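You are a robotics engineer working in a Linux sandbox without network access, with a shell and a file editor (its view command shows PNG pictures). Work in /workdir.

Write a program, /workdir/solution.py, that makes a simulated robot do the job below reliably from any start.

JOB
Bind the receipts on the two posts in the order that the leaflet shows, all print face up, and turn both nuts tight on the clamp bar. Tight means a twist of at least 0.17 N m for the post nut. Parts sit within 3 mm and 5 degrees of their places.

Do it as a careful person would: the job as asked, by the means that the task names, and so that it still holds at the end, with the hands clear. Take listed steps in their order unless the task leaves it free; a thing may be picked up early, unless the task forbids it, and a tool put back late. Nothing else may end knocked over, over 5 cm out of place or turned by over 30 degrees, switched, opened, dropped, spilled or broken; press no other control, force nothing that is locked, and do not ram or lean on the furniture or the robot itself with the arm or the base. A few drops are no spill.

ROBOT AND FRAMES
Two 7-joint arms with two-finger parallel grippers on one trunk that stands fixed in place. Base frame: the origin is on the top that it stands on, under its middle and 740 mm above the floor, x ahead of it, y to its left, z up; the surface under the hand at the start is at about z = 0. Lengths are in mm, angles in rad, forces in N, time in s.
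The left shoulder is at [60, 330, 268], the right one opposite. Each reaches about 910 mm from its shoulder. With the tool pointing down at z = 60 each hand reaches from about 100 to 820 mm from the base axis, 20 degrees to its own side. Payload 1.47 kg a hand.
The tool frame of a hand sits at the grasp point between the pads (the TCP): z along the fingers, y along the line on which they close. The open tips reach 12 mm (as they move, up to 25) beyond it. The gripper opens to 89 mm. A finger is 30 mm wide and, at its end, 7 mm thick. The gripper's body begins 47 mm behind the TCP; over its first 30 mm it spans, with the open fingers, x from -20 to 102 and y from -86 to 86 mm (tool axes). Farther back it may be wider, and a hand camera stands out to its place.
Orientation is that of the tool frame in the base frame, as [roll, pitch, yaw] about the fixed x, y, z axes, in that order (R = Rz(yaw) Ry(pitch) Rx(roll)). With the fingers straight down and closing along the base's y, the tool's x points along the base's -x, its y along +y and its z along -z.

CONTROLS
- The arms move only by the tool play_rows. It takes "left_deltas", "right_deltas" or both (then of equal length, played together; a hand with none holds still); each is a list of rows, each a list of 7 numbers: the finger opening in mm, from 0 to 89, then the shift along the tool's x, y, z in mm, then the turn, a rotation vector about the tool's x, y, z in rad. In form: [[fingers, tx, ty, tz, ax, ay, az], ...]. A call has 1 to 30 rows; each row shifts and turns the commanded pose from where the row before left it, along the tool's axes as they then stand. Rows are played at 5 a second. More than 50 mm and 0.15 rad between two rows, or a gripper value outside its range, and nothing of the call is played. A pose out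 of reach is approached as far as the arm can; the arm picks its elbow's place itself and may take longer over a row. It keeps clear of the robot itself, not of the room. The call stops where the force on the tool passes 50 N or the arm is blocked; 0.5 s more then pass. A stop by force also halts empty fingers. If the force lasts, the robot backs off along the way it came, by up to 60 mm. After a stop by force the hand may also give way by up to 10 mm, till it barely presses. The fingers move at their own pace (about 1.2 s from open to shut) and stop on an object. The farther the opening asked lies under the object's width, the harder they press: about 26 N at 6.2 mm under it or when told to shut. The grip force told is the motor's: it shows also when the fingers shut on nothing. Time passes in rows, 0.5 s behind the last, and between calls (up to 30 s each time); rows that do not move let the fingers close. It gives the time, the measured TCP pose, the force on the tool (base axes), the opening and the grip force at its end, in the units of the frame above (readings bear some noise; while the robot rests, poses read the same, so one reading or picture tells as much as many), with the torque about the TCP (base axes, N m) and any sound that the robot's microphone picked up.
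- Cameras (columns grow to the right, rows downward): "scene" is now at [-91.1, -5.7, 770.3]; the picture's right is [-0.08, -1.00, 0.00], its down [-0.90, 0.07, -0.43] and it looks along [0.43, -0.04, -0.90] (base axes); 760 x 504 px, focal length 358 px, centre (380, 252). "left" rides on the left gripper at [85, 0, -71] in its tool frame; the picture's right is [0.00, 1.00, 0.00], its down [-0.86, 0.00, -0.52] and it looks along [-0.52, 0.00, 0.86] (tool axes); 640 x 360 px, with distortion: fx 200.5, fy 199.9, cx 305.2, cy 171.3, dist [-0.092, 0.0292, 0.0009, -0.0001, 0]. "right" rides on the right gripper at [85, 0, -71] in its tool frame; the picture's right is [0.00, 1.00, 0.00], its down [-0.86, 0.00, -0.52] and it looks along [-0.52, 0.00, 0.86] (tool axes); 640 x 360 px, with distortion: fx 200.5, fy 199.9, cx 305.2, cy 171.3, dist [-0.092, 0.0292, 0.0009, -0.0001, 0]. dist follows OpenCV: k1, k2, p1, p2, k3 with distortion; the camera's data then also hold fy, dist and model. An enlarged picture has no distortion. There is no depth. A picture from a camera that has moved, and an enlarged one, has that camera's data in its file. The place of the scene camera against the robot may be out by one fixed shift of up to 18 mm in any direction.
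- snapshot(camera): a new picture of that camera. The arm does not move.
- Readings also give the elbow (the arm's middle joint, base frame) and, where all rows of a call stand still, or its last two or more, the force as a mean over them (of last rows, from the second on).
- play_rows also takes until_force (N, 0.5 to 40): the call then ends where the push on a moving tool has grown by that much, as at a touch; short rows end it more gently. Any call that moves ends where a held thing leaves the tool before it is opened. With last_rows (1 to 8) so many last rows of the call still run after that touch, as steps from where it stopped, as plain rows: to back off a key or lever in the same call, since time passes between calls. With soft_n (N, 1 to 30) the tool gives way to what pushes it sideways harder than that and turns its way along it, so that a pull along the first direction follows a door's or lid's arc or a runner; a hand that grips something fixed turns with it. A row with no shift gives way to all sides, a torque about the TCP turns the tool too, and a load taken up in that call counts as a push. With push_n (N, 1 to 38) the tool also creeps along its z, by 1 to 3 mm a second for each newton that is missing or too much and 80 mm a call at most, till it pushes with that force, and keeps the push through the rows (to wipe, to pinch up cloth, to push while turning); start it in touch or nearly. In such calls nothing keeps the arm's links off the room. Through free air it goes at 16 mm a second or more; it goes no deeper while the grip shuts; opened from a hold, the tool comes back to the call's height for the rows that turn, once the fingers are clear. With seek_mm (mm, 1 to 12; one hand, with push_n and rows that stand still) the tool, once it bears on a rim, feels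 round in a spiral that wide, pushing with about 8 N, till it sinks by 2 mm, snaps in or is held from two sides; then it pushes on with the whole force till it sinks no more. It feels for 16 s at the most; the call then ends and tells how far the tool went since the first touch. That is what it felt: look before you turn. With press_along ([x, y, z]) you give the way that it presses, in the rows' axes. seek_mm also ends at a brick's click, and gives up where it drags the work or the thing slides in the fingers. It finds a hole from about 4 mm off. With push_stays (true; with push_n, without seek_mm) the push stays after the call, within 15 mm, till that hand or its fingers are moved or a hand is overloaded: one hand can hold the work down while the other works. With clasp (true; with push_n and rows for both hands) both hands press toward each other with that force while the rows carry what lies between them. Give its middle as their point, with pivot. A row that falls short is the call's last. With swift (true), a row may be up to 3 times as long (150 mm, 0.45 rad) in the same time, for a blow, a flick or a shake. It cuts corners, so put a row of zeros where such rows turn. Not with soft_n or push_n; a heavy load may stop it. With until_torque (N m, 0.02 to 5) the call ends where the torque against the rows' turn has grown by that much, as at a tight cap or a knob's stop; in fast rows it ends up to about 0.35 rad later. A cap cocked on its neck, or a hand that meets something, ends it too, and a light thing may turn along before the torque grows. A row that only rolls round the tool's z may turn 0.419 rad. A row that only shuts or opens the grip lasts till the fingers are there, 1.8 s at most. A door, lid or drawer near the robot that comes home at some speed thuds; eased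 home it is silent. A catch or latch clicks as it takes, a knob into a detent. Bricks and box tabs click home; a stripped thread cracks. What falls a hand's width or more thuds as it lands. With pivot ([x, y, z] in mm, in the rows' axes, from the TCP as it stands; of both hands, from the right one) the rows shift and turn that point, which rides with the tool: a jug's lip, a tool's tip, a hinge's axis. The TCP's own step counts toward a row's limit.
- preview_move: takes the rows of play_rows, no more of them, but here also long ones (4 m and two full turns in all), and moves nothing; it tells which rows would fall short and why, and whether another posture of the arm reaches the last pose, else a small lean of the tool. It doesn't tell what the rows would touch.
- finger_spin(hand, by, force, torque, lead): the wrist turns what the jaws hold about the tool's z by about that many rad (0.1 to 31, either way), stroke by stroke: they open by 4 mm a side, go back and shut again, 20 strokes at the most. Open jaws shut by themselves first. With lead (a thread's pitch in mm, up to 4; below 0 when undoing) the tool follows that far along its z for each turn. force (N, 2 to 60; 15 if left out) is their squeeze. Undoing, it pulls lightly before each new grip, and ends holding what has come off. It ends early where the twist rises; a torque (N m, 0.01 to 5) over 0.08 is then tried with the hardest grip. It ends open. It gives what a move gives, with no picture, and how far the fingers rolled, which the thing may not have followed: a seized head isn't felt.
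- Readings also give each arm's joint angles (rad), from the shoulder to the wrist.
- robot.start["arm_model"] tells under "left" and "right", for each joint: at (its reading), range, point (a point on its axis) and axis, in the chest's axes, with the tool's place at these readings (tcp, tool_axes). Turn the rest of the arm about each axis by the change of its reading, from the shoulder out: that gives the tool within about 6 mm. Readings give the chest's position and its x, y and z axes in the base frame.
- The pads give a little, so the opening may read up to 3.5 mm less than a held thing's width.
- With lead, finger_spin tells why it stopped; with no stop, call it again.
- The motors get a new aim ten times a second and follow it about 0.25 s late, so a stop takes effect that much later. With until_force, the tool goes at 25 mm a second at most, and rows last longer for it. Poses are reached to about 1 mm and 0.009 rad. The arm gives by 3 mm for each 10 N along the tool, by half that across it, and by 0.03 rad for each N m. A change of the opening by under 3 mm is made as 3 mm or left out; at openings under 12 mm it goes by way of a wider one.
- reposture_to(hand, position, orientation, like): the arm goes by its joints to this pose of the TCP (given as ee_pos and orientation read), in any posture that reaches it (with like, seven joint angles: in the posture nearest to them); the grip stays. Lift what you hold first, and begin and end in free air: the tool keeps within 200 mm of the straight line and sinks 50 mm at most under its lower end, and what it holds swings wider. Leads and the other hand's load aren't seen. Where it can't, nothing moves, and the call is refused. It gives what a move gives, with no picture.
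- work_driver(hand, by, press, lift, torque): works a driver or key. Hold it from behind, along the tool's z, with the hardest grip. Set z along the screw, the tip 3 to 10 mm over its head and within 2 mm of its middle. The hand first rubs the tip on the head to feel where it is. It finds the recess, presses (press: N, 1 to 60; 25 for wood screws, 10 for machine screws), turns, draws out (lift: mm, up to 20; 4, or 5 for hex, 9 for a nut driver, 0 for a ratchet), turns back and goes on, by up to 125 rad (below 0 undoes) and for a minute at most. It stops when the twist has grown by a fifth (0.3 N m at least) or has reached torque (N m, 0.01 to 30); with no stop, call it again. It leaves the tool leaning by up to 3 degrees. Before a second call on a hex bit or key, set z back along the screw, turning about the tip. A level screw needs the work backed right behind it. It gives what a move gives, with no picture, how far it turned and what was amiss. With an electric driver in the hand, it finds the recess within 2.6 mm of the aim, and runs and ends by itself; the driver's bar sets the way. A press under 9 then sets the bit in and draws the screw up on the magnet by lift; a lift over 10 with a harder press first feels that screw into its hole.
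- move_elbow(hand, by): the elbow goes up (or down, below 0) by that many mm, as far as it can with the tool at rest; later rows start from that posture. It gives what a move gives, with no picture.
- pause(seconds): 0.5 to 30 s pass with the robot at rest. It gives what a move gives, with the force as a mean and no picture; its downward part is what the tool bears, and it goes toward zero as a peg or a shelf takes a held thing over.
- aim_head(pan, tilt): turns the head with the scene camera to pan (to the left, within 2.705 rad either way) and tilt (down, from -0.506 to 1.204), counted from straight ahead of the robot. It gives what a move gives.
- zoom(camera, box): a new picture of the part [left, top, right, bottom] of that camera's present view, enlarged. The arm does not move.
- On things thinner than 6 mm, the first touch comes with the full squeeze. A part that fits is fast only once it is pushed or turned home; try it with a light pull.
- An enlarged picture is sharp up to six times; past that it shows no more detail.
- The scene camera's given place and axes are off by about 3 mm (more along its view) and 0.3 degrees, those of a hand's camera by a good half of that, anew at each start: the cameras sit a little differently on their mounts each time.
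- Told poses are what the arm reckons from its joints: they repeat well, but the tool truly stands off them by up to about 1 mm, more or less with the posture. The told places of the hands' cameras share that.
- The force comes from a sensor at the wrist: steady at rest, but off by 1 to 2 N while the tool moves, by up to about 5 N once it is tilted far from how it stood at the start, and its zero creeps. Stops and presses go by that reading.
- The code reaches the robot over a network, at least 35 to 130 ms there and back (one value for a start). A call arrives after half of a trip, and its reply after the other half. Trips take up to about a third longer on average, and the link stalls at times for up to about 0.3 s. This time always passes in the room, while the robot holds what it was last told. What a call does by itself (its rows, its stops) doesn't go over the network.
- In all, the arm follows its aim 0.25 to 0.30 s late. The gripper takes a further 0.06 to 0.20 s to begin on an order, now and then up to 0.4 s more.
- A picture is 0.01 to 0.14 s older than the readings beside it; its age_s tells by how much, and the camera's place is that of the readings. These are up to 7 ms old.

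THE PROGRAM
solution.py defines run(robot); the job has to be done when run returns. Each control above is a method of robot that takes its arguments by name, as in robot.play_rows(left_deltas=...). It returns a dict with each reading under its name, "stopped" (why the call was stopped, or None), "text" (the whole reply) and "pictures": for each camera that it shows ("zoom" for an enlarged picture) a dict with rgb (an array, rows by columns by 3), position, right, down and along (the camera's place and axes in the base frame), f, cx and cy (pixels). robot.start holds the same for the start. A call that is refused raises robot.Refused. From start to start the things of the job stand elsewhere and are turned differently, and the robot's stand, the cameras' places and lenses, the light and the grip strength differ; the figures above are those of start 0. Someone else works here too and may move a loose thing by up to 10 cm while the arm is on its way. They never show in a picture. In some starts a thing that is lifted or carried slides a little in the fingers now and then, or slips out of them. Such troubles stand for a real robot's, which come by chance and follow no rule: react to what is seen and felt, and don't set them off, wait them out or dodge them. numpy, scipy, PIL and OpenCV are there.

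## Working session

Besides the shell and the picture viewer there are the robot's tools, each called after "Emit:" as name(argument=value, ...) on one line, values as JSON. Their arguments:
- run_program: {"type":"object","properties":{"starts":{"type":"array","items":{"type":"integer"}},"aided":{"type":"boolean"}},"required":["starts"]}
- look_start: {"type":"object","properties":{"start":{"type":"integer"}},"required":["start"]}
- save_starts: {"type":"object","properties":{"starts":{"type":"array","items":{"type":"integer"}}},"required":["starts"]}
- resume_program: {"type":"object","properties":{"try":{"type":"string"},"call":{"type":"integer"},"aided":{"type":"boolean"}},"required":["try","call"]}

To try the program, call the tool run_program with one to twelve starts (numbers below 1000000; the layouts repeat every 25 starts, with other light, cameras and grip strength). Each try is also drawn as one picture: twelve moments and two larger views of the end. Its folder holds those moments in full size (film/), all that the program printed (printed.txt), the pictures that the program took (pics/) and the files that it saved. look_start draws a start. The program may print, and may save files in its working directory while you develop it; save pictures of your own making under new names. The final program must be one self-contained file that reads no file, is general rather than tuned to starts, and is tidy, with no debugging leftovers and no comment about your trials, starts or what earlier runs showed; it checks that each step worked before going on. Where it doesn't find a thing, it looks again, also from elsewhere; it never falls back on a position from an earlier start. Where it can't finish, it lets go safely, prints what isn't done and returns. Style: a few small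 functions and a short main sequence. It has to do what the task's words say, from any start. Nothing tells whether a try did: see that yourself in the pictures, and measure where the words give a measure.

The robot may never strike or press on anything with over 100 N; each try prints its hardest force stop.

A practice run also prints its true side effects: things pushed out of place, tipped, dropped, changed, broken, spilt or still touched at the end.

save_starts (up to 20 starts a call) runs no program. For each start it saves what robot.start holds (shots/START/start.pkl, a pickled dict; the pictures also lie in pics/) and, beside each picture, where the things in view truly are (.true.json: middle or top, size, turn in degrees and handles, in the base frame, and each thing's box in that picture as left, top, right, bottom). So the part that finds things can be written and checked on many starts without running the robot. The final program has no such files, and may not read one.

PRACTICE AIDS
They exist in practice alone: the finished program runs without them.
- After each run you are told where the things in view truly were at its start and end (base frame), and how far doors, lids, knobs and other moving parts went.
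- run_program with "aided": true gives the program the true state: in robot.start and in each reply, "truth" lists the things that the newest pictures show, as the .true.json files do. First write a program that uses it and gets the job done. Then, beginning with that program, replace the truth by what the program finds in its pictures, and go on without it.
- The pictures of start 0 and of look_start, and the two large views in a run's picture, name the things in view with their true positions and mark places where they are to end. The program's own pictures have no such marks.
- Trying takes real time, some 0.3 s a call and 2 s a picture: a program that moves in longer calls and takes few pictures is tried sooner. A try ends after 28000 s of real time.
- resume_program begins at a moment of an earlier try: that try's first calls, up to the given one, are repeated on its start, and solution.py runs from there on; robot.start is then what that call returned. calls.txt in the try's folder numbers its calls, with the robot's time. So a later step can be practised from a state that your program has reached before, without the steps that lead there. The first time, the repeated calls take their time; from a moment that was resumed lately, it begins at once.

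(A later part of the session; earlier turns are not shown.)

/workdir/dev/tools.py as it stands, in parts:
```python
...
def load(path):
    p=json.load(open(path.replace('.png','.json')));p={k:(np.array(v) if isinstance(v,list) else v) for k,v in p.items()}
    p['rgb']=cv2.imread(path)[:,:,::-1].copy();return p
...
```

```bash
cd /workdir && cat src/d_job.py; cat src/z_debug.py; cat build.py
```

```text
# ---------------------------------------------------------------- finding

POST_BLOCKS = tuple((np.eye(4), (x - 4, y - 4, 0), (x + 4, y + 4, z)) for x, y, z in POSTS)


class Job:
    """The robot, and what is known of the binder: the pose of its back and the parts on its posts."""

    def __init__(self, robot):
        self.arms, self.head = [Arm(robot, "right"), Arm(robot, "left")], Head(robot)
        self.binder, self.stack = None, []
        self.held = None        # hand, part and the tool pose at which it was taken
        self.failed = []        # holds that did not work for the present part
        self.begun = []         # the present part and its seat: it may be on the posts already

    def park(self, but=None):
        for arm in self.arms:
            if arm is not but:
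                arm.park()

    def seat(self, part, post=0):
        """The place of the next part, in the frame of the back."""
        top = sum(below.size[2] for below, _ in self.stack if below != NUT) + part.size[2]
        return level(*POSTS[post, :2], top) if part == NUT else level(-6, 15.5 * (part == BAR), top)

    def blocks(self):
        """The stack, in the frame of the back."""
        return tuple(as_block(part, seat) for part, seat in self.stack)


def top_sheet(stack):
    """The uppermost sheet of the binder, with what stands on it, and its seat."""
    part, seat = ([(BACK, np.eye(4))] + [item for item in stack if item[0] not in (BAR, NUT)])[-1]
    above = tuple(as_block(*item) for item in stack if item[0] in (BAR, NUT))
    return part if part == BACK else replace(part, load=moved(inv(seat), POST_BLOCKS + above)), seat


def calibrate(arm):
    """Finds where the camera sits on the hand, by where it sees the fingers."""
    picture = arm.look(space_round(FINGERS, arm.tool, 12))
    place, (quality,) = fit(picture, FINGERS, arm.tool, (10, 0.002))
    note("calibrate", arm.name, quality, apply(inv(place), picture["position"]), keep("fingers", picture, part=FINGERS, place=place))  #D
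    if quality > GOOD:
        arm.eye = apply(inv(place), picture["position"])


def overview(camera, middle, extent):
    return camera.look(apply(middle, np.c_[box_corners(-1, -1, 1, 1) * extent, np.zeros(4)]))


def survey(job):
    """Cameras that overlook the top, each with the middle and the extent of its share: the head, then the hands."""
    for _ in range(2):
        job.park()
        yield job.head, level(240, -80, 0), (290, 500)
    for arm, y in zip(np.repeat(job.arms, 2), (-450, -130, 130, 400)):
        job.park(but=arm)
        arm.opening = 89
        arm.travel(level(400, y, 300) @ DOWN)
        yield arm, level(240, y, 0), (290, 220)


def examine(camera, part, place, blocks=(), extent=35):
    """The part's pose from an enlarged picture, or None if it is not near this place."""
    picture = camera.look(space_round(part, place, extent - 5))
    found = detect(picture, part, place, (extent, extent), [*blocks, *camera.blocks()])
    note("examine", part.name, tried(), keep("examine", picture, part=part, place=place, blocks=[*blocks, *camera.blocks()], extent=extent))  #D
    return found


def sightings(job, part, height):
    """Poses at which the part is seen. The survey goes on only as far as they are asked for."""
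    for camera, middle, extent in survey(job):
        picture, seen = overview(camera, middle, extent), []
        note("survey", part.name, keep("survey", picture, part=part, place=raised(middle, height), extent=extent, blocks=camera.blocks()))  #D
        for patch in patches(picture, part, raised(middle, height), extent, 4):
            seen += [place for place in [examine(camera, part, patch)] if place is not None]
            if seen and part != NUT:
                break
        yield from (level(*place[:2, 3], height, yaw_of(place)) for place in sorted(seen, key=lambda at: at[1, 3]))


def place_binder(job, top, seat, place):
    """Takes the binder's pose from that of its uppermost sheet. The posts hide which way round a sheet lies."""
    yaw = yaw_of(place)
    if top != BACK:
        yaw = yaw_of(job.binder) + wrap(2 * (yaw - yaw_of(job.binder))) / 2
    job.binder = level(*place[:2, 3], BACK.size[2], yaw) @ level(-seat[0, 3], 0, 0)


def find_binder(job):
    """Finds the binder by its uppermost sheet. The present part counts as that only if the one under it is not seen."""
    for top, seat in (top_sheet(job.stack), top_sheet(job.stack + job.begun)):
        for place in sightings(job, top, BACK.size[2] + seat[2, 3]):
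            return place_binder(job, top, seat, place)
    raise NotFound("the binder is not to be seen")


def free_spots(job, part):
    """Level poses for the part on bare wood where the hands work at ease, the roomiest first."""
    camera, middle, extent = next(survey(job))
    picture, cell = overview(camera, middle, extent), 3
    grid = np.stack(np.meshgrid(np.arange(0, 540, cell), np.arange(-560, 420, cell), 0), -1)[:, :, 0]
    tints = np.nan_to_num(tint(sample(picture["smooth"], project(picture, grid))) - picture["wood"], nan=9)
    rough = cv2.morphologyEx(tints[..., 2], cv2.MORPH_GRADIENT, np.ones((3, 3))) > 0.22
    bare = (np.abs(cv2.blur(tints, (3, 3))) < (0.1, 0.14, 0.6)).all(-1) & ~rough
    room = cell * cv2.distanceTransform(np.pad(bare, 1).astype(np.uint8), cv2.DIST_L2, 5)[1:-1, 1:-1]
    easy = (grid[..., 0] > 130) & (grid[..., 0] < 420)
    for arm in job.arms:
        easy &= np.linalg.norm(grid[..., :2] - arm.base, axis=2) > 230
    angles, pixels = np.arange(8) * np.pi / 8, grid[..., :2] - grid[0, 0, :2]
    ends = (part.size[0] - part.size[1]) / 2 * np.c_[np.cos(angles), np.sin(angles)]
    rooms = [np.min([sample(room, (pixels + way * end) / cell) for way in (-1, 0, 1)], 0) for end in ends]
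    score = np.minimum(np.nan_to_num(np.max(rooms, 0)), 80) - np.linalg.norm(grid - (280, 0, 0), axis=2) / 40
    score, spots = score * easy, []
    while len(spots) < 5 and score.max() > part.size[1] / 2 + 5:
        at = np.unravel_index(score.argmax(), score.shape)
        spots.append(level(*grid[at][:2], part.size[2], angles[np.argmax([each[at] for each in rooms])]))
        note("spot", spots[-1], score[at])  #D
        score[np.linalg.norm(grid - grid[at], axis=2) < 70] = 0
    keep("spots", picture, part=part, spots=spots, bare=bare)  #D
    return spots


# ---------------------------------------------------------------- picking up and putting down

def holding(part, place, turn, offset, lean):
    """A tool pose in the frame of the part, with the fingers along its long sides and clear of the top."""
    depth = {BAR: 7, BAR_ON_EDGE: 7, NUT: 11, COVER: 3}.get(part, 6 if part.tab else 10)
    depth = min(depth, max(place[2, 3] - 1, part.size[2])) - 15 * np.sin(lean)
    tips = level(0, 0, -depth, turn) @ level(offset, 0, 0) @ DOWN @ pose(turn=(0, lean, 0))
    return drawn_back(tips, fingertip(part.size[1]))


def symmetric(part, place):
    """The poses in which the part looks as it does at this one."""
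    count = {NUT: 8, BAR: 2, BAR_ON_EDGE: 2}.get(part, 1)
    return [place @ level(0, 0, 0, 2 * np.pi * i / count) for i in range(count)]


def awkwardness(job, arm, part, tool):
    """Grows with the reach, the wrist's winding, and the hand's nearness to the stack and to the leaflet."""
    wide = part.size[1] / 2 + 47
    hull = apply(tool, [(x, y, z) for x, y, z in itertools.product((-18, 18), (-wide, -wide / 2, wide / 2, wide), [-12])]
                 + list(itertools.product((-21, 30, 60, 102), (-25, 0, 25), [-50])))
    near = np.abs(apply(inv(job.binder), hull) - (0, 0, 40)) < (88, 45, 48)
    on_binder = np.linalg.norm(tool[:2, 3] - job.binder[:2, 3]) < 60 and tool[2, 3] > 50
    return (np.linalg.norm(tool[:2, 3] - arm.base) / 400 + abs(arm.twist(tool)) / 8
            + max(0, hull[:, 0].max() - 490) / 30 + 20 * (near.all(1).any() and not on_binder))


def choose(job, part, place, onward):
    """The plainest hand and hold that reach the part and one of the paths onward."""
    turns = np.arange(8) * np.pi / 4 if part == NUT else (0, np.pi)
    offsets = (0,) if part == NUT else (0, -25, 25) if part.tab else (0, -20, 20, -45)
    options = [(arm, grasp, holding(part, place, *grasp)) for arm in job.arms
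               for grasp in itertools.product(turns, offsets, (0, 0.25, 0.45, 0.65))]
    options.sort(key=lambda o: awkwardness(job, o[0], part, place @ o[2]) + abs(o[1][1]) / 25 + 8 * o[1][2]
                 + 50 * job.failed.count(o[:2]))
    for arm, grasp, hold in options:
        above, paths = hover(place @ hold), onward(arm, hold)
        if paths and abs(arm.twist(above)) < 2.95 and 130 < np.linalg.norm(above[:2, 3] - arm.base) < 800:
            job.park(but=arm)
            there = [above, place @ hold, above]
            if arm.reaches(there) and any(arm.reaches(there + arm.route(above, p[0]) + p[1:]) for p in paths):
                note("choose", arm.name, np.array(grasp))  #D
                return arm, grasp
    raise OutOfReach("no hand reaches the " + part.name)


def take(arm, part, tool):
    """Goes down round the part and grips it. Tells whether it is between the fingers.

    The fingers reach farther as they shut, so the hand feels for what lies under the part and leaves room for that.
    """
    arm.opening = part.size[1] + 10
    growth = fingertip(part.size[1]) - fingertip(arm.opening)
    if arm.move(hover(tool), drawn_back(tool, min(85, TRAVEL - tool[2, 3]))):
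        arm.move(drawn_back(tool, -growth - 1), until_force=4)
    short = growth - (inv(tool) @ arm.tool)[2, 3]
    if short < 4:
        arm.move(drawn_back(tool, max(0, short - 0.3)))
        arm.grip(part.size[1] - 7)
    note("take", part.name, tool, "short", short, (inv(tool) @ arm.tool)[:3, 3], "width", arm.width)  #D
    if not arm.holds(part):
        release(arm, part)
    return arm.holds(part)


def release(arm, part):
    arm.grip(part.size[1] + 9)
    arm.move(hover(arm.aim), step=25)


def grasp_at(job, part, place, onward):
    """Looks at the part from close by and grips it. Returns hand and hold, or None if it is not there."""
    for _ in range(5):
        arm, grasp = choose(job, part, place, onward)
        job.failed.append((arm, grasp))
        arm.opening = 89
        arm.travel(hover(place @ holding(part, place, *grasp)))
        expected, place = place, examine(arm, part, place)
        if place is None:
            job.failed.pop()
            return None
        place = min(symmetric(part, place), key=lambda same: np.linalg.norm(turn_of(inv(expected) @ same)))
        hold = holding(part, place, *grasp)
        if np.linalg.norm(turn_of(inv(expected) @ place)) > 0.2:
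            job.failed.pop()
        elif take(arm, part, place @ hold):
            job.failed.pop()
            job.held = arm, part, place @ hold
            return arm, hold
    raise Setback("the %s could not be gripped" % part.name)


def pick(job, part, onward):
    """Finds the part and lifts it. Returns the hand and the tool's pose in the frame of the part."""
    for place in sightings(job, part, part.size[2] + 12 * (part.tab is not None or part == COVER)):
        found = grasp_at(job, part, place, onward)
        if found:
            arm = found[0]
            arm.move(drawn_back(arm.aim, 25), step=12)
            arm.move(hover(arm.aim), step=30)
            if not arm.holds(part):
                raise Setback("the %s slipped out" % part.name)
            return found
    raise NotFound("the %s is not to be seen" % part.name)


def put_down(job, tool):
    """Lowers what is held until it rests, about at this tool pose, and lets go."""
    arm, part, _ = job.held
    arm.move(drawn_back(tool, 35))
    arm.move(tool, until_force=4)
    release(arm, part)
    job.held = None


def set_aside(job, part):
    """Lays the part on a free spot. A bar on its edge is set down so slanted that it falls flat."""
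    spots = [spot @ level(0, 0, 0, turn) for spot in free_spots(job, part)
             for turn in np.arange(4 if part == NUT else 2) * np.pi / (2 if part == NUT else 1)]
    if part == BAR_ON_EDGE:
        spots = [spot @ level(0, 0, -15) @ pose(turn=(0.65, 0, 0)) @ level(0, 0, 18) for spot in spots]

    def paths(arm, hold):
        return [[hover(spot @ hold), spot @ hold] for spot in spots if abs(arm.twist(spot @ hold)) < 2.8]

    arm, hold = pick(job, part, paths)
    above, tool = reachable(arm, paths(arm, hold))[0]
    arm.travel(above)
    put_down(job, tool)


def reachable(arm, paths):
    paths = [path for path in paths if arm.reaches(path)]
    if not paths:
        raise Setback("the %s hand cannot get there with what it holds" % arm.name)
    return paths


def recover(job):
    """Puts back what is held and clears the hands away."""
    if job.held and job.held[0].holds(job.held[1]):
        arm, _, tool = job.held
        arm.lift()
        arm.move(*arm.route(arm.aim, hover(tool)))
        put_down(job, tool)
    job.held = None
    for arm in job.arms:
        if not arm.parked:
            arm.grip(arm.width + 10)
            arm.park()


# ---------------------------------------------------------------- binding

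def viewpoint(tool, side):
    """From where the hand sees the binder beside what it holds."""
    ahead = level(*tool[:2, 3], TRAVEL, yaw_of(tool))
    return ahead @ level(-30, 105 * side, 0) @ inv(ahead) @ at_height(tool, TRAVEL)


def ways_to(job, part, seat):
    """Gives, for a hand and a hold, the paths from a viewpoint to the seat."""
    def paths(arm, hold):
        goals = [job.binder @ same @ hold for same in symmetric(part, seat)]
        goals = [goal for goal in goals if abs(arm.twist(goal)) < 2.95 and (part != NUT or tilt_of(goal) < 0.2)]
        goals = sorted(goals, key=lambda goal: abs(arm.twist(goal)))[:3]
        return [[view, at_height(goal, TRAVEL), goal] for goal in goals
                for view in sorted((viewpoint(goal, 1), viewpoint(goal, -1)), key=lambda view: abs(view[0, 3] - 300))
                if view[0, 3] < 480]
    return paths


def in_hand(arm, part, hold):
    """The tool's pose in the frame of the held part, as the camera sees it."""
    guess = arm.tool @ inv(hold)
    picture = arm.look(space_round(part, guess, 12))
    place, shares = fit(picture, part, guess, (3, 0.03) if part == NUT else (6, 0.15), arm.blocks())
    note("in hand", np.array(shares), inv(guess) @ place, keep("held", picture, part=part, place=place, guess=guess, blocks=arm.blocks(), tool=arm.tool))  #D
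    if shares[0] < GOOD or not arm.holds(part):
        raise Setback("the %s is not in the hand as it should be" % part.name)
    return inv(place) @ arm.tool


def spot_binder(job, arm, stack, blocks=(), extent=35):
    """Brings the binder's pose up to date by the uppermost sheet of this stack. Tells whether that was seen."""
    top, seat = top_sheet(stack)
    place = examine(arm, top, job.binder @ seat, blocks, extent)
    if place is not None:
        place_binder(job, top, seat, place)
    return place is not None


def measure_posts(job, arm, blocks):
    """Refines the binder's pose by the back and its posts. Tells whether they were seen."""
    picture = arm.look(np.vstack([space_round(BACK, job.binder, 15), apply(job.binder, POSTS + (0, 0, 8))]))
    back, blocks, place = replace(BACK, load=job.blocks()), [*blocks, *arm.blocks()], job.binder
    for _ in range(2):
        place, shares = fit(picture, back, level(*place[:2, 3], BACK.size[2], yaw_of(place)), (1.5, 0.002), blocks)
    note("posts", np.array(shares), place, keep("binder", picture, part=back, place=place, guess=job.binder, blocks=blocks, tool=arm.tool))  #D
    seen = shares[0] > GOOD and min(shares) > 0.3
    if seen:
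        job.binder = place
    return seen


def line_up(job, arm, part, seat, hold, attempt):
    """Measures the held part and the posts, and brings its holes just over them. Returns the tool's goal, or None."""
    paths = reachable(arm, ways_to(job, part, seat)(arm, hold))
    view, _, goal = paths[attempt % len(paths)]
    seat, expected = inv(job.binder) @ goal @ inv(hold), job.binder
    arm.travel(view)
    hold = in_hand(arm, part, hold)
    blocks = [as_block(part, arm.tool @ inv(hold))]
    if not spot_binder(job, arm, job.stack, blocks) and not measure_posts(job, arm, blocks):
        arm.travel(raised(view, 110) @ pose((60, 0, 0)))
        spot_binder(job, arm, job.stack, [as_block(part, arm.tool @ inv(hold))], 130)
        return None
    shifted = np.linalg.norm(apply(job.binder, POSTS) - apply(expected, POSTS), axis=1).max() > 45
    if shifted or not measure_posts(job, arm, blocks):
        return None
    above = raised(job.binder @ seat @ hold, POSTS[0, 2] + 14 + part.size[2] - seat[2, 3])
    arm.move(at_height(above, max(TRAVEL, above[2, 3])), above)
    return job.binder @ seat @ in_hand(arm, part, hold)


def lower(arm, part, goal):
    """Slides the part down the posts, feeling for the way where it catches. Tells whether it may be let go."""
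    goal = raised(goal, {BAR: -0.7, COVER: 1.5, NUT: 6}.get(part, 6 if part.tab else 0))

    def caught():
        return arm.tool[2, 3] > goal[2, 3] + 1.9 and arm.holds(part)

    arm.sink(goal)
    note("lower: left", arm.tool[2, 3] - goal[2, 3])  #D
    for _ in range(2):
        if caught():
            arm.move(at_height(arm.aim, goal[2, 3]), step=4, until_force=7)
            note("pushed: left", arm.tool[2, 3] - goal[2, 3])  #D
        if caught():
            arm.play(arm.rest(3), push_n=6, seek_mm=2, press_along=(-arm.aim[2, :3]).tolist())
            note("sought: left", arm.tool[2, 3] - goal[2, 3])  #D
    return not caught()


def thread(job, part, seat):
    """Fetches the part and puts it on the posts. Returns the hand, which still holds it."""
    try:
        arm, hold = pick(job, part, ways_to(job, part, seat))
    except (OutOfReach, NotFound) as trouble:
        if isinstance(trouble, NotFound) and part != BAR:
            raise
        set_aside(job, BAR_ON_EDGE if isinstance(trouble, NotFound) else part)
        arm, hold = pick(job, part, ways_to(job, part, seat))
    for attempt in range(6):
        goal = line_up(job, arm, part, seat, hold, attempt)
        if goal is not None:
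            if lower(arm, part, goal) or (arm.tool @ inv(hold))[2, 3] < 60:
                return arm
            arm.lift()
    raise Setback("the %s does not go onto the posts" % part.name)


def visit(job):
    """Brings an empty hand to where it sees the binder from the side, and returns it."""
    def effort(arm, view):
        return awkwardness(job, arm, BAR, view) + (2 if arm.parked else abs(arm.twist(view) - arm.twist(arm.aim)) / 3)

    views = [viewpoint(job.binder @ level(0, 0, 0, turn) @ DOWN, side) for turn in (0, np.pi) for side in (1, -1)]
    for arm, view in sorted(itertools.product(job.arms, views), key=lambda option: effort(*option)):
        job.park(but=arm)
        if abs(arm.twist(view)) < 2.95 and arm.reaches([view]):
            arm.opening = 89
            arm.travel(view)
            return arm
    raise Setback("no hand reaches the binder")


def on_posts(job, part, seat):
    """The part's pose if it is on the posts, at whatever height."""
    arm, model = visit(job), replace(part, load=() if part == NUT else moved(inv(seat), POST_BLOCKS))
    place = examine(arm, model, job.binder @ seat) if spot_binder(job, arm, job.stack + [(part, seat)]) else None
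    if place is None or not measure_posts(job, arm, [as_block(part, place)]):
        return None
    place = min(symmetric(part, place), key=lambda same: np.linalg.norm(turn_of(inv(job.binder @ seat) @ same)))
    off = inv(job.binder @ seat) @ place
    note("on posts", part.name, off)  #D
    return place if np.abs(off[:2, 3]).max() < 6 and off[2, 3] > -4 else None


def regrip(job, part, place):
    """Takes hold of a part that is on the posts. Returns the hand and the hold."""
    found = grasp_at(job, part, place, lambda arm, hold: [[hover(place @ hold)]] * (part != NUT or tilt_of(hold) < 0.1))
    job.held = None
    if not found:
        raise Setback("the binder has moved")
    return found


def bind(job, part, seat):
    """Puts the part on the posts and checks that it lies in its seat."""
    def seated():
        return place is not None and place[2, 3] < (job.binder @ seat)[2, 3] + 2.2

    place = on_posts(job, part, seat) if job.begun else None
    job.begun = [(part, seat)]
    if part == NUT or not seated():
        if place is None:
            arm = thread(job, part, seat)
        else:
            arm, hold = regrip(job, part, place)
            lower(arm, part, at_height(place, (job.binder @ seat)[2, 3]) @ hold)
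        job.held = None
        if part == NUT:
            turn_tight(arm, (job.binder @ seat)[2, 3], running=True)
        release(arm, part)
        place = on_posts(job, part, seat)
        if not seated():
            raise Setback("the %s does not lie in its seat" % part.name)
    job.stack, job.begun = job.stack + job.begun, []


# ---------------------------------------------------------------- tightening

TIGHT = 0.22        # N m, with some margin
FACET = np.pi / 4   # the fingers grip a nut best on its flats, which lie this far apart
WRIST = 2.7         # how far the last joint is turned either way


def wind_back(arm, centre):
    """Opens, goes back to the centre, winds the wrist back and grips the nut again. Returns the torque's zero."""
    arm.grip(37)
    arm.aim = arm.tool
    arm.move(level(*centre, yaw_of(arm.tool)) @ DOWN)
    arm.roll(-FACET * int((WRIST + arm.wrist) / FACET))
    zero = arm.torque
    arm.grip(15)
    if not arm.holds(NUT):
        raise Setback("the nut is not between the fingers")
    return zero


def turn_tight(arm, top, running):
    """Turns the gripped nut, whose top is to end at this height, until its twist is tight. Returns how far it turned.

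    The push keeps the binder from turning along. A running nut is spun in long strokes, a snug one in short steps.
    """
    centre = (*arm.tool[:2, 3], top - 9.5 + fingertip(NUT.size[1]))
    easy_steps, turned, zero = 5 * running, 0, 0
    arm.grip(15)
    for _ in range(80):
        if arm.wrist > WRIST - 0.4 or arm.tool[2, 3] < centre[2] - 3:
            zero = wind_back(arm, centre)
        before = arm.wrist
        if easy_steps >= 5:
            easy_steps *= arm.roll(WRIST - before, push_n=5, until_torque=0.1)
        else:
            arm.roll(0.2, push_n=8, push_stays=True)
            easy_steps = (easy_steps + 1) * (arm.torque - zero < 0.06)
        turned += arm.wrist - before
        note("  turn", arm.tool, "w", arm.width, "twist", arm.torque - zero, "wrist", arm.wrist, "turned", turned, easy_steps)  #D
        if arm.torque - zero > TIGHT and arm.holds(NUT) and arm.tool[2, 3] > centre[2] - 5:
            return turned
    raise Setback("the nut does not get tight")


def tighten_again(job, seat):
    """Tightens a nut that is down. Returns how far it still turned."""
    if not spot_binder(job, visit(job), job.stack):
        raise Setback("the binder has moved")
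    arm, _ = regrip(job, NUT, job.binder @ seat)
    turned = turn_tight(arm, (job.binder @ seat)[2, 3], running=False)
    release(arm, NUT)
    return turned


def even_out(job):
    """Each nut eases the other as it squeezes the stack, so they are tightened in turn until one stays put."""
    for _, seat in job.stack[-2:] * 3:
        if insist(job, tighten_again, seat) < 1.2:
            return
    raise Setback("the nuts keep turning")


# ---------------------------------------------------------------- the job

def insist(job, step, *arguments):
    """Does a step, and after a setback clears up, looks for the binder and begins it anew."""
    job.failed = []
    for tries_left in range(5, -1, -1):
        try:
            if tries_left < 5 and step is not find_binder:
                find_binder(job)
            return step(job, *arguments)
        except Setback as setback:
            print("Setback:", setback)
            if not tries_left:
                raise
            recover(job)


def run(robot):
    job = Job(robot)
    try:
        for arm in job.arms:
            calibrate(arm)
        insist(job, find_binder)
        insist(job, set_aside, COVER)       # it may lie on parts that go on before it
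        for part in LEAFLET_ORDER:
            insist(job, bind, part, job.seat(part))
        for post in range(2):
            insist(job, bind, NUT, job.seat(NUT, post))
        even_out(job)
        print("Done: the receipts are bound and both nuts are tight.")
    except (Setback, robot.Refused) as trouble:
        missing = [part.name for part in (*LEAFLET_ORDER, NUT, NUT)[len(job.stack):]]
        print("Not done: %s. Still to do: %s." % (trouble, ", ".join(missing + ["the last tightening"])))
    recover(job)


import pickle, time
np.set_printoptions(precision=2, suppress=True, linewidth=200)
LOG, CALLS = [], [0, 0.0]


def show(place):
    return "[%.1f %.1f %.1f y%.1f t%.1f]" % (*place[:3, 3], np.degrees(yaw_of(place)), np.degrees(tilt_of(place)))


def note(*items):
    print("%4.0f #%d" % (CALLS[1], CALLS[0]), *[show(i) if getattr(i, "shape", 0) == (4, 4) else "%.2f" % i if isinstance(i, (float, np.floating)) else i for i in items])


def keep(tag, picture, **more):
    if "part" in more:
        more["part"] = dict(more["part"].__dict__)
    LOG.append(dict(tag=tag, t=CALLS[1], picture={k: v for k, v in picture.items() if k != "smooth"}, **more))
    return len(LOG) - 1


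def tell(arm, reply, done):
    lines = [l for l in reply["text"].splitlines() if not l.startswith(("left_", "right_", "time", "chest", "head", "left joints", "right joints", "stopped", "picture"))]
    if not done or lines:
        note("  !", arm.name, arm.tool, "w", arm.width, "F", reply[arm.name + "_ft_force"], (reply["stopped"] or "")[:90], str(lines)[:220])


def tried():
    best = sorted(TRIED, key=lambda t: -t[0])[:2]
    del TRIED[:]
    return ["%.2f %s" % (q, show(p)) for q, p in best]


class Spy:
    def __init__(self, robot):
        self.robot = robot

    def __getattr__(self, name):
        thing = getattr(self.robot, name)
        if name in ("start", "Refused"):
            return thing

        def call(**arguments):
            reply = thing(**arguments)
            CALLS[0] += 1
            CALLS[1] = reply.get("time", CALLS[1])
            return reply
        return call


plain_run = run


def run(robot):
    began = time.process_time()
    try:
        plain_run(Spy(robot))
    finally:
        pickle.dump(LOG, open("log.pkl", "wb"))
        print("end: robot time %.0f, calls %d, cpu %.0f" % (CALLS[1], CALLS[0], time.process_time() - began))
import sys,re
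"""build.py [final | extra.py]"""
arg=sys.argv[1:] 
text=''.join(open('/workdir/src/'+f).read() for f in('a_head.py','b_see.py','c_move.py','d_job.py'))
if arg==['final']:
    text=''.join(l for l in text.splitlines(True) if not l.rstrip().endswith('#D'))
else:
    text+=''.join('\n\n'+open(a).read() for a in arg)+open('/workdir/src/z_debug.py').read()
compile(text,'solution.py','exec')
open('/workdir/solution.py','w').write(text);print(len(text.splitlines()),'lines')
```

```bash
cd /workdir && cat dev/ed.py dev/s.py dev/v.py dev/x0.py dev/x4.py dev/re_ex.py; ls dev runs | head -80; nproc; free -g
```

```text
def sub(f,a,b,n=1):
    f='/workdir/src/'+{'a':'a_head.py','b':'b_see.py','c':'c_move.py','d':'d_job.py','z':'z_debug.py'}[f]
    s=open(f).read(); assert s.count(a)>=1,(f,a); assert n==0 or s.count(a)==n,(f,a,s.count(a)); open(f,'w').write(s.replace(a,b))
def func(f,name,new):
    """replaces a top-level function (or, with leading spaces in name, a method)"""
    import re
    p='/workdir/src/'+{'a':'a_head.py','b':'b_see.py','c':'c_move.py','d':'d_job.py','z':'z_debug.py'}[f]
    s=open(p).read();ind=name[:len(name)-len(name.lstrip())];name=name.strip()
    m=re.search(r'^%sdef %s\(.*\n(?:(?:%s[ ]+.*)?\n)*'%(ind,name,ind),s,re.M);assert m,name
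    old=m.group(0);tail=old[len(old.rstrip('\n')):]
    open(p,'w').write(s[:m.start()]+(new.strip('\n')+tail if new else '')+s[m.end():])
"""s.py RUNGLOB : compact summary of runs"""
import sys,re,glob
for d in sorted(glob.glob('/workdir/runs/'+sys.argv[1]),key=lambda s:(s.split('/')[-1][:3],int(s.split('start')[-1]))):
    out=[];cur=''
    for l in open(d+'/printed.txt'):
        l=l.rstrip();m=re.match(r' *(\d+) #(\d+) (.*)',l);t,c,b=(m[1],m[2],m[3].strip()) if m else ('','',l)
        if b.startswith('take '):
            n=b[5:].split(' [')[0];w=float(b.split()[-1]);s=float(b.split('short ')[1].split()[0])
            W={'nut':25,'cover':57,'clamp bar':18}.get(n,55)
            out.append('|%s'%n.split()[0][:3]+('' if abs(w-W)<2.5 else '(MISS#%s s%.1f w%.0f)'%(c,s,w)))
        elif b.startswith('choose '):
            v=[float(x) for x in re.findall(r'-?[\d.]+',b)]
            if v[2]: out.append('<lean%.2f%s>'%(v[2],b[7]))
        elif re.match('(lower|pushed|sought): left',b):
            v=float(b.split()[-1])
            if v>1.9 or b[0]!='l': out.append('%s%.0f'%(b[0].upper(),v))
        elif b.startswith('turn '): cur=(float(b.split('turned ')[1].split()[0]),float(b.split('twist ')[1].split()[0]))
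        elif b.startswith('!') and ('reach' in b or 'blocked' in b or '50 N' in b): out.append('[!#%s %s]'%(c,'reach' if 'reach' in b else 'STOP'))
        elif not m: out.append('\n   '+b[:150]+('  (after #%s)'%last if b.startswith('Setback') else '')+'\n  ')
        if cur and not b.startswith(('turn','!')): out.append('T%.1f/%.2f'%cur);cur=''
        if m: last=c
    print(d.split('/')[-1],' '.join(out).replace('\n   \n','\n').replace('\n   \n','\n').rstrip())
"""v.py cols scale RUN idx... [RUN idx...]: redo and draw logged fits"""
from P import *
def redo(e):
    part=e['part'];pic=e['picture'];B=e.get('blocks',());del TRIED[:]
    if e['tag']=='examine':
        detect(pic,part,e['place'],(e['extent'],)*2,B);S=sorted(TRIED,key=lambda t:-t[0])[:1]
    elif e['tag']=='survey': S=[(1,p) for p in patches(pic,part,e['place'],e['extent'],4)]
    elif e['tag']=='spots': S=[(1,p) for p in e['spots']]
    else: S=[(1,e['place'])]
    return part,S
if __name__=='__main__':
    ims=[];s=float(sys.argv[2]);jobs=[]
    for a in sys.argv[3:]:
        if '_' in a: jobs.append((a,[]))
        else: jobs[-1][1].append(int(a))
    for r,I in jobs:
        L=log(r,I)
        for i in I:
            e=L[i];part,S=redo(e);print(r,i,e['tag'],part.name,['%.2f %s'%(q,show(T)) for q,T in S],'f %.0f'%e['picture']['f'])
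            ims.append(draw(e['picture'],[(part,T,q) for q,T in S],s,e.get('blocks',()),text='%s %d %s'%(r[-5:],i,e['tag'])))
    mont(ims,'view/a.png',int(sys.argv[1]))
def restore(robot, binder, count, eyes, parked):
    job = Job.__new__(Job)
    job.robot = robot
    robot.start = dict(robot.start, pictures={n: robot.snapshot(camera=n)["pictures"][n] for n in ("left", "right")})
    job.arms = [Arm(robot, "right"), Arm(robot, "left")]
    job.head, job.stack, job.binder = Head(robot), [], binder
    for arm, eye, p in zip(job.arms, eyes, parked):
        arm.eye, arm.parked = np.array(eye), p
        arm.opening = 89 if arm.width > 85 else arm.width - 7
    for part in LEAFLET_ORDER[:count]:
        job.stack.append((part, job.seat(part)))
    return job


def say(arm, reply):
    arm.read(reply)
    arm.aim = arm.tool
    note(arm.tool, "w", arm.width, "F", reply[arm.name + "_ft_force"], "T", reply[arm.name + "_wrist_torque"], "|", (reply["stopped"] or "")[:60], "|",
         [l for l in reply["text"].splitlines() if not l.startswith(("left_", "right_", "time", "chest", "head", "left joints", "right joints", "stopped"))])




def roll(arm, by, opening, pace=0.4, lead=0.0, still=2, **limits):
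    count = int(abs(by) / pace) + 1
    rows = [[opening, 0, 0, lead * by / count / 6.283, 0, 0, by / count]] * count + [[opening] + [0] * 6] * still
    say(arm, arm.robot.play_rows(**{arm.name + "_deltas": rows}, **limits))


def bar_yaw(job, arm):
    seat = job.stack[8][1]
    picture = arm.look(space_round(COVER, job.binder @ seat, 10))
    blocks = arm.blocks() + [as_block(NUT, level(*arm.tool[:2, 3], 92)), as_block(BAR, job.binder @ job.stack[9][1])]
    place, quality = fit(picture, COVER, job.binder @ seat, (1, .003), blocks)
    job.binder = place @ inv(seat)
    note("      binder", quality, job.binder, keep("cover", picture, part="cover", place=place, blocks=blocks))
def run(robot):
    job = Job(robot)
    def err(arm, tag, goal):
        off = inv(goal) @ arm.tool
        note(tag, arm.tool[:3, 3] - goal[:3, 3], np.degrees(turn_of(off)))
    for arm, (x, y, yaw) in ((job.arms[0], (305, -70, 1.57)), (job.arms[1], (305, -70, -1.57)), (job.arms[0], (300, -100, -1.57))):
        job.park(but=arm)
        goal = level(x, y, 200, yaw) @ DOWN
        arm.travel(goal); err(arm, "travel", goal)
        for i in range(2):
            arm.play(arm.rest(2)); err(arm, "rest", goal)
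        for i in range(4):
            arm.aim = arm.tool
            arm.move(goal); err(arm, "correct", goal)
        for i in range(4):
            goal = raised(goal, -8)
            arm.move(goal, step=4, until_force=4); err(arm, "down8", goal)
        for i in range(6):
            goal = raised(goal, -2)
            arm.move(goal, step=4, until_force=4); err(arm, "down2", goal)
        for i in range(4):
            goal = raised(goal, 6)
            arm.aim = arm.tool
            arm.move(goal, step=4, until_force=4); err(arm, "up6 corrected", goal)
        for i in range(3):
            goal = level(0.5, 0, 0) @ goal
            arm.move(goal); err(arm, "x+.5", goal)
"""re_ex.py RUNGLOB [regex]: redo all examine pictures; print those whose verdict changed"""
from P import *
for d in sorted(glob.glob('/workdir/runs/'+sys.argv[1])):
    old={}
    for l in open(d+'/printed.txt'):
        m=re.match(r".* examine .*?\[(?:'(\d\.\d+) \[([^\]]*)\].*)?\] (\d+)$",l)
        if m: old[int(m[3])]=(float(m[1] or 0),m[2])
    n=0;t0=time.time()
    for i,e in enumerate(log(d.split('/')[-1])):
        if e['tag']!='examine' or (len(sys.argv)>2 and not re.search(sys.argv[2],e['part'].name)): continue
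        del TRIED[:];T=detect(e['picture'],e['part'],e['place'],(e['extent'],)*2,e['blocks']);n+=1
        q,o=old.get(i,(0,None))
        dz=0 if T is None or o is None else np.abs(np.array(o.split()[:3],float)-T[:3,3]).max()
        if (T is None)!=(q<=.5) or dz>3: print(d[-10:],i,e['part'].name,'old',q,o,'new',show(T),tried()[:1])
    print(d,n,'%.0fs'%(time.time()-t0))
dev:
P.py
base.py
bench.py
bundle.py
col.py
ed.py
kin.py
lay.py
layouts.json
re_ex.py
s.py
show.py
spots.py
t1.py
t2.py
t3.py
tools.py
v.py
x0.py
x1.py
x2.py
x3.py
x4.py
x_collect.py

runs:
003_start0
004_start0
005_start0
006_start0
007_start0
008_start0
009_start0
010_start0
011_start1
011_start12
011_start3
011_start5
012_start0
013_start0
014_start0
015_start0
016_start0
017_start0
018_start0
019_start0
020_start0
021_start0
022_start0
023_start0
024_start0
024_start1
024_start2
024_start4
025_start0
026_start0
026_start1
026_start2
026_start21
026_start24
026_start3
026_start4
2
               total        used        free      shared  buff/cache   available
Mem:               3           0           3           0           0           3
Swap:              0           0           0
```

```bash
cd /workdir && cat dev/layouts.json | python -c "
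import json,sys
d=json.load(sys.stdin)
print(type(d), len(d))
k=list(d)[0] if isinstance(d,dict) else 0
print(d[k])
"
```

```text
<class 'list'> 25
[['binder back', [305.0, -68.0, 44.0], 91.0], ['receipt wad', [306.0, 291.0, 6.0], -82.0], ['tab divider', [309.0, -259.0, 13.0], -88.0], ['receipt wad', [133.0, 201.0, 6.0], -93.0], ['tab divider', [479.0, -254.0, 13.0], -88.0], ['receipt wad', [443.0, 196.0, 6.0], -85.0], ['tab divider', [224.0, -261.0, 13.0], -88.0], ['receipt wad', [140.0, -77.0, 6.0], -158.0], ['tab divider', [394.0, -256.0, 13.0], -88.0], ['binder cover', [449.0, -15.0, 11.0], -107.0], ['clamp bar', [377.0, 24.0, 5.0], -91.0], ['post nut', [40.0, -223.0, 8.0], 110.0], ['post nut', [308.0, 115.0, 8.0], 137.0]]
```

```bash
cd /workdir && python - <<'E'
import json
d=json.load(open('dev/layouts.json'))
for i,L in enumerate(d):
    s=''
    for n,p,y in L:
        s+=' %s(%d,%d,%d|%d)'%(n.split()[-1][:3],*p,y)
    print(i,s)
E
cat dev/kin.py; cat dev/P.py
```

```text
0  bac(305,-68,44|91) wad(306,291,6|-82) div(309,-259,13|-88) wad(133,201,6|-93) div(479,-254,13|-88) wad(443,196,6|-85) div(224,-261,13|-88) wad(140,-77,6|-158) div(394,-256,13|-88) cov(449,-15,11|-107) bar(377,24,5|-91) nut(40,-223,8|110) nut(308,115,8|137)
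1  bac(351,-122,44|-85) wad(388,88,6|-100) div(279,-296,13|-94) wad(159,152,6|-178) div(449,-306,13|-94) wad(484,111,6|-87) div(194,-290,13|-94) wad(295,155,6|-100) div(364,-301,13|-94) cov(370,40,14|-19) bar(221,-28,5|-37) nut(198,71,8|76) nut(258,-115,8|-63)
2  bac(305,-153,44|-82) wad(364,18,6|-95) div(273,-384,13|-93) wad(117,149,6|-175) div(442,-393,13|-93) wad(458,101,6|-86) div(188,-380,13|-93) wad(279,28,6|-98) div(358,-388,13|-93) cov(303,16,14|-82) bar(93,-146,5|-149) nut(214,-111,8|-170) nut(171,21,8|-59)
3  bac(69,-188,44|94) wad(373,245,6|-61) div(279,-286,13|-77) wad(78,177,6|-106) div(444,-247,13|-77) wad(477,160,6|-89) div(196,-305,13|-77) wad(272,105,6|-158) div(362,-266,13|-77) cov(275,-328,15|165) bar(350,2,5|4) nut(262,-45,8|35) nut(224,-127,8|-94)
4  bac(307,-63,44|-93) wad(141,9,6|94) div(253,-237,13|-87) wad(196,177,6|-56) div(423,-229,13|-87) wad(478,101,6|-87) div(168,-241,13|-87) wad(311,140,6|-82) div(338,-233,13|-87) cov(403,182,9|35) bar(417,98,5|-89) nut(208,-100,8|20) nut(397,-82,8|-35)
5  bac(304,-145,44|-90) wad(389,108,6|-98) div(295,-347,13|-95) wad(187,27,6|91) div(465,-361,13|-95) wad(475,55,6|-96) div(211,-341,13|-95) wad(270,89,6|-98) div(380,-354,13|-95) cov(464,-278,13|89) bar(377,-44,5|97) nut(220,-164,8|-135) nut(254,-26,8|-102)
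6  bac(302,-19,44|94) wad(388,203,6|-85) div(261,-278,13|-97) wad(149,-61,6|-76) div(430,-299,13|-97) wad(481,145,6|-89) div(177,-268,13|-97) wad(210,131,6|-83) div(346,-288,13|-97) cov(250,-290,15|-85) bar(385,45,5|-104) nut(264,265,8|116) nut(85,119,8|-162)
7  bac(241,-26,44|76) wad(342,160,6|-88) div(255,-270,13|-86) wad(114,186,6|17) div(424,-257,13|-86) wad(427,160,6|-89) div(170,-277,13|-86) wad(256,201,6|-79) div(340,-264,13|-86) cov(387,194,14|109) bar(327,-58,5|-97) nut(-21,-98,8|-76) nut(419,-148,8|36)
8  bac(240,-14,44|38) wad(342,233,6|-92) div(261,-208,13|-90) wad(226,169,6|-171) div(431,-209,13|-90) wad(427,210,6|-89) div(176,-208,13|-90) wad(84,197,6|106) div(346,-209,13|-90) cov(385,-98,14|78) bar(318,101,5|5) nut(118,-22,8|-91) nut(23,-134,8|-2)
9  bac(290,-52,44|-91) wad(387,183,6|84) div(276,-278,13|-87) wad(167,142,6|95) div(446,-270,13|-87) wad(477,160,6|-89) div(191,-282,13|-87) wad(272,228,6|112) div(361,-274,13|-87) cov(277,236,14|61) bar(451,60,5|-8) nut(283,69,8|-39) nut(157,-131,8|-55)
10  bac(259,-60,44|65) wad(391,166,6|-91) div(306,-267,13|-91) wad(161,155,6|-132) div(476,-270,13|-91) wad(464,161,6|-91) div(221,-265,13|-91) wad(280,207,6|-88) div(391,-268,13|-91) cov(432,-26,12|45) bar(423,-44,5|87) nut(103,-218,8|-116) nut(110,-45,8|36)
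11  bac(292,-57,44|-91) wad(392,160,6|-88) div(305,-244,13|-95) wad(177,135,6|-60) div(474,-257,13|-95) wad(479,151,6|-93) div(220,-237,13|-95) wad(307,160,6|-91) div(390,-250,13|-95) cov(353,118,14|-58) bar(180,-37,5|-108) nut(401,-11,8|25) nut(217,-357,8|-160)
12  bac(317,-342,44|-85) wad(390,-122,6|-92) div(169,-552,13|-111) wad(111,-149,6|86) div(328,-613,13|-111) wad(473,-134,6|88) div(90,-521,13|-111) wad(231,-105,6|-61) div(248,-582,13|-111) cov(161,-476,15|-26) bar(401,-309,5|-88) nut(155,-330,8|178) nut(225,-309,8|95)
13  bac(306,44,44|84) wad(351,216,6|-91) div(253,-237,13|-85) wad(7,147,6|15) div(422,-223,13|-85) wad(425,191,6|-89) div(168,-244,13|-85) wad(189,221,6|-121) div(338,-230,13|-85) cov(203,-202,15|-79) bar(63,-123,5|-139) nut(98,1,8|-113) nut(218,60,8|13)
14  bac(234,-293,44|168) wad(384,-5,6|94) div(290,-472,13|-105) wad(239,0,6|-91) div(454,-516,13|-105) wad(474,-53,6|-95) div(207,-450,13|-105) wad(1,-139,6|-72) div(372,-494,13|-105) cov(262,2,14|47) bar(378,-185,5|-114) nut(353,-315,8|-2) nut(263,-203,8|-30)
15  bac(323,-72,44|-88) wad(384,121,6|-95) div(307,-252,13|-90) wad(229,-76,6|95) div(477,-252,13|-90) wad(471,105,6|-99) div(222,-252,13|-90) wad(269,182,6|-70) div(392,-252,13|-90) cov(256,191,14|68) bar(399,-93,5|-76) nut(155,-41,8|-92) nut(116,-141,8|-90)
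16  bac(305,31,44|83) wad(345,228,6|-94) div(251,-177,13|-96) wad(112,136,6|-92) div(420,-196,13|-96) wad(425,200,6|-87) div(166,-168,13|-96) wad(239,233,6|-85) div(335,-187,13|-96) cov(426,-260,15|-167) bar(204,21,5|-112) nut(111,6,8|-43) nut(90,-186,8|60)
17  bac(194,-17,44|-34) wad(344,231,6|-93) div(251,-185,13|-92) wad(204,135,6|175) div(421,-190,13|-92) wad(423,200,6|-95) div(166,-182,13|-92) wad(235,281,6|122) div(336,-188,13|-92) cov(379,-184,15|-109) bar(374,101,5|174) nut(197,-304,8|-111) nut(21,111,8|-25)
18  bac(325,-52,44|138) wad(329,87,6|-4) div(270,-238,13|-91) wad(177,202,6|52) div(440,-242,13|-92) wad(460,102,6|-80) div(185,-236,13|-91) wad(319,236,6|64) div(355,-240,13|-91) cov(479,-325,11|96) bar(130,-3,5|72) nut(196,52,8|162) nut(486,-135,8|10)
19  bac(274,-62,44|-64) wad(404,151,6|-92) div(307,-302,13|-90) wad(81,128,6|62) div(477,-302,13|-90) wad(482,89,6|-88) div(222,-302,13|-90) wad(253,115,6|-79) div(392,-302,13|-90) cov(427,-293,15|-16) bar(101,-36,5|-88) nut(154,-231,8|-143) nut(159,-57,8|-51)
20  bac(336,-80,44|-101) wad(385,146,6|-89) div(289,-361,13|-69) wad(179,-22,6|122) div(448,-301,13|-69) wad(477,110,6|-89) div(209,-391,13|-69) wad(289,103,6|-98) div(369,-331,13|-69) cov(433,166,14|-75) bar(155,-146,5|-164) nut(380,38,8|76) nut(38,-184,8|126)
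21  bac(216,-320,44|-68) wad(344,-84,6|-84) div(169,-539,13|-87) wad(66,-198,6|-178) div(339,-531,13|-87) wad(434,-105,6|-94) div(84,-543,13|-87) wad(201,-54,6|-74) div(254,-535,13|-87) cov(272,-569,15|155) bar(326,-313,5|-94) nut(377,-385,8|-38) nut(254,-162,8|175)
22  bac(295,33,44|101) wad(340,200,6|-83) div(239,-218,13|-95) wad(104,147,6|115) div(409,-232,13|-95) wad(434,201,6|-97) div(155,-210,13|-95) wad(224,252,6|-86) div(324,-225,13|-95) cov(325,-291,15|-145) bar(365,-95,5|19) nut(260,157,8|-85) nut(83,-73,8|52)
23  bac(325,-19,44|-88) wad(314,166,6|-34) div(307,-209,13|-92) wad(139,-16,6|153) div(477,-214,13|-92) wad(459,127,6|-69) div(222,-207,13|-92) wad(110,207,6|-2) div(392,-212,13|-92) cov(149,-32,14|-154) bar(395,-57,5|-83) nut(136,78,8|-143) nut(153,-223,8|-179)
24  bac(334,-267,44|0) wad(382,-25,6|-93) div(267,-475,13|-93) wad(227,-72,6|-104) div(437,-484,13|-93) wad(483,-85,6|-95) div(182,-471,13|-93) wad(96,-169,6|147) div(352,-480,13|-93) cov(376,-453,15|-139) bar(395,-372,9|-176) nut(317,-160,8|167) nut(378,-150,8|33)
import numpy as np,pickle
from scipy.spatial.transform import Rotation as Rot
from scipy.optimize import least_squares
M=pickle.load(open('/workdir/shots/0/start.pkl','rb'))['arm_model']
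def fk(h,q):
    m=M[h];R=np.eye(3);t=np.array([0,0,268.]);pts=[]
    for i in range(7):
        p=np.array(m['point'][i]);pts.append(R@p+t)
        r=Rot.from_rotvec(np.array(m['axis'][i])/np.linalg.norm(m['axis'][i])*(q[i]-m['at'][i])).as_matrix()
        t=t+R@(p-r@p);R=R@r
    T=np.eye(4);T[:3,3]=R@m['tcp']+t;T[:3,:3]=R@np.array(m['tool_axes']).T
    return T,np.array(pts)
def ik(h,T,q0,w=1e-1):
    lo,hi=np.array(M[h]['range']).T
    def f(q):
        A,_=fk(h,q)
        return np.r_[A[:3,3]-T[:3,3],300*Rot.from_matrix(A[:3,:3].T@T[:3,:3]).as_rotvec(),w*(q-q0)]
    s=least_squares(f,np.clip(q0,lo+.01,hi-.01),bounds=(lo,hi))
    return s.x,np.abs(s.fun[:6]).max()
import sys,pickle,json,time,glob,re
sys.path.insert(0,'/workdir');sys.path.insert(0,'/workdir/dev')
exec(''.join(open('/workdir/src/'+f).read() for f in('a_head.py','b_see.py','c_move.py','d_job.py')))
from mont import mont
np.set_printoptions(precision=2,suppress=True,linewidth=170)
ALL={p.name.split()[0]:p for p in LEAFLET_ORDER};ALL.update(back=BACK,bar=BAR,nut=NUT)
BY={p.name:p for p in(*LEAFLET_ORDER,BACK,NUT,FINGERS)}
def note(*a): pass
def keep(*a,**k): pass
def show(place): return "None" if place is None else "[%.1f %.1f %.1f y%.1f t%.1f]" % (*place[:3, 3], np.degrees(yaw_of(place)), np.degrees(tilt_of(place)))
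def tried():
    best = sorted(TRIED, key=lambda t: -t[0])[:3]; del TRIED[:]
    return ["%.2f %s" % (q, show(p)) for q, p in best]
def topart(d):
    if isinstance(d,str): return BY[d]
    p=BAR_ON_EDGE if d['size']==(120,9,18) else BY[d['name']]
    return replace(p,load=d.get('load',()))
def log(run,only=None):
    L=pickle.load(open(glob.glob('/workdir/runs/%s/log.pkl'%run)[0],'rb'))
    for i,e in enumerate(L):
        if 'part' in e: e['part']=topart(e['part'])
        if only is None or i in only:
            p=e['picture'];e['picture']=develop(p,p['wood'] if 'wood' in p else wood_tint(p))
    return L
def bgr(pic,s=1,gain=1.3): return cv2.convertScaleAbs(cv2.resize(np.ascontiguousarray(pic['rgb'][:,:,::-1]),None,fx=s,fy=s,interpolation=cv2.INTER_CUBIC),alpha=gain)
def dots(im,px,col,s=1):
    for u in (px+.5)*s-.5:
        if np.all(np.abs(u)<5000): cv2.circle(im,tuple(int(v*16) for v in u),12,col,-1,cv2.LINE_AA,4)
def draw(pic,items,s=1,blocks=(),crop=False,text=''):
    im=bgr(pic,s);Q=[]
    for part,T,q in items:
        e=visible_edges(part,apply(inv(T),pic['position']));X=apply(T,e[:,:3]);X=X[~hidden(X,pic['position'],[*blocks,*moved(T,part.load)])]
        px=project(pic,X);Q.append(px*s);dots(im,px,(0,255,0) if q>.5 else (0,0,255),s)
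    if crop and Q and len(np.vstack(Q)):
        Q=np.vstack(Q);a=np.maximum(Q.min(0)-15,0).astype(int);b=(Q.max(0)+15).astype(int);im=np.ascontiguousarray(im[a[1]:b[1],a[0]:b[0]])
    if text: cv2.putText(im,text,(4,16),0,.55,(0,255,255),2)
    return im
```

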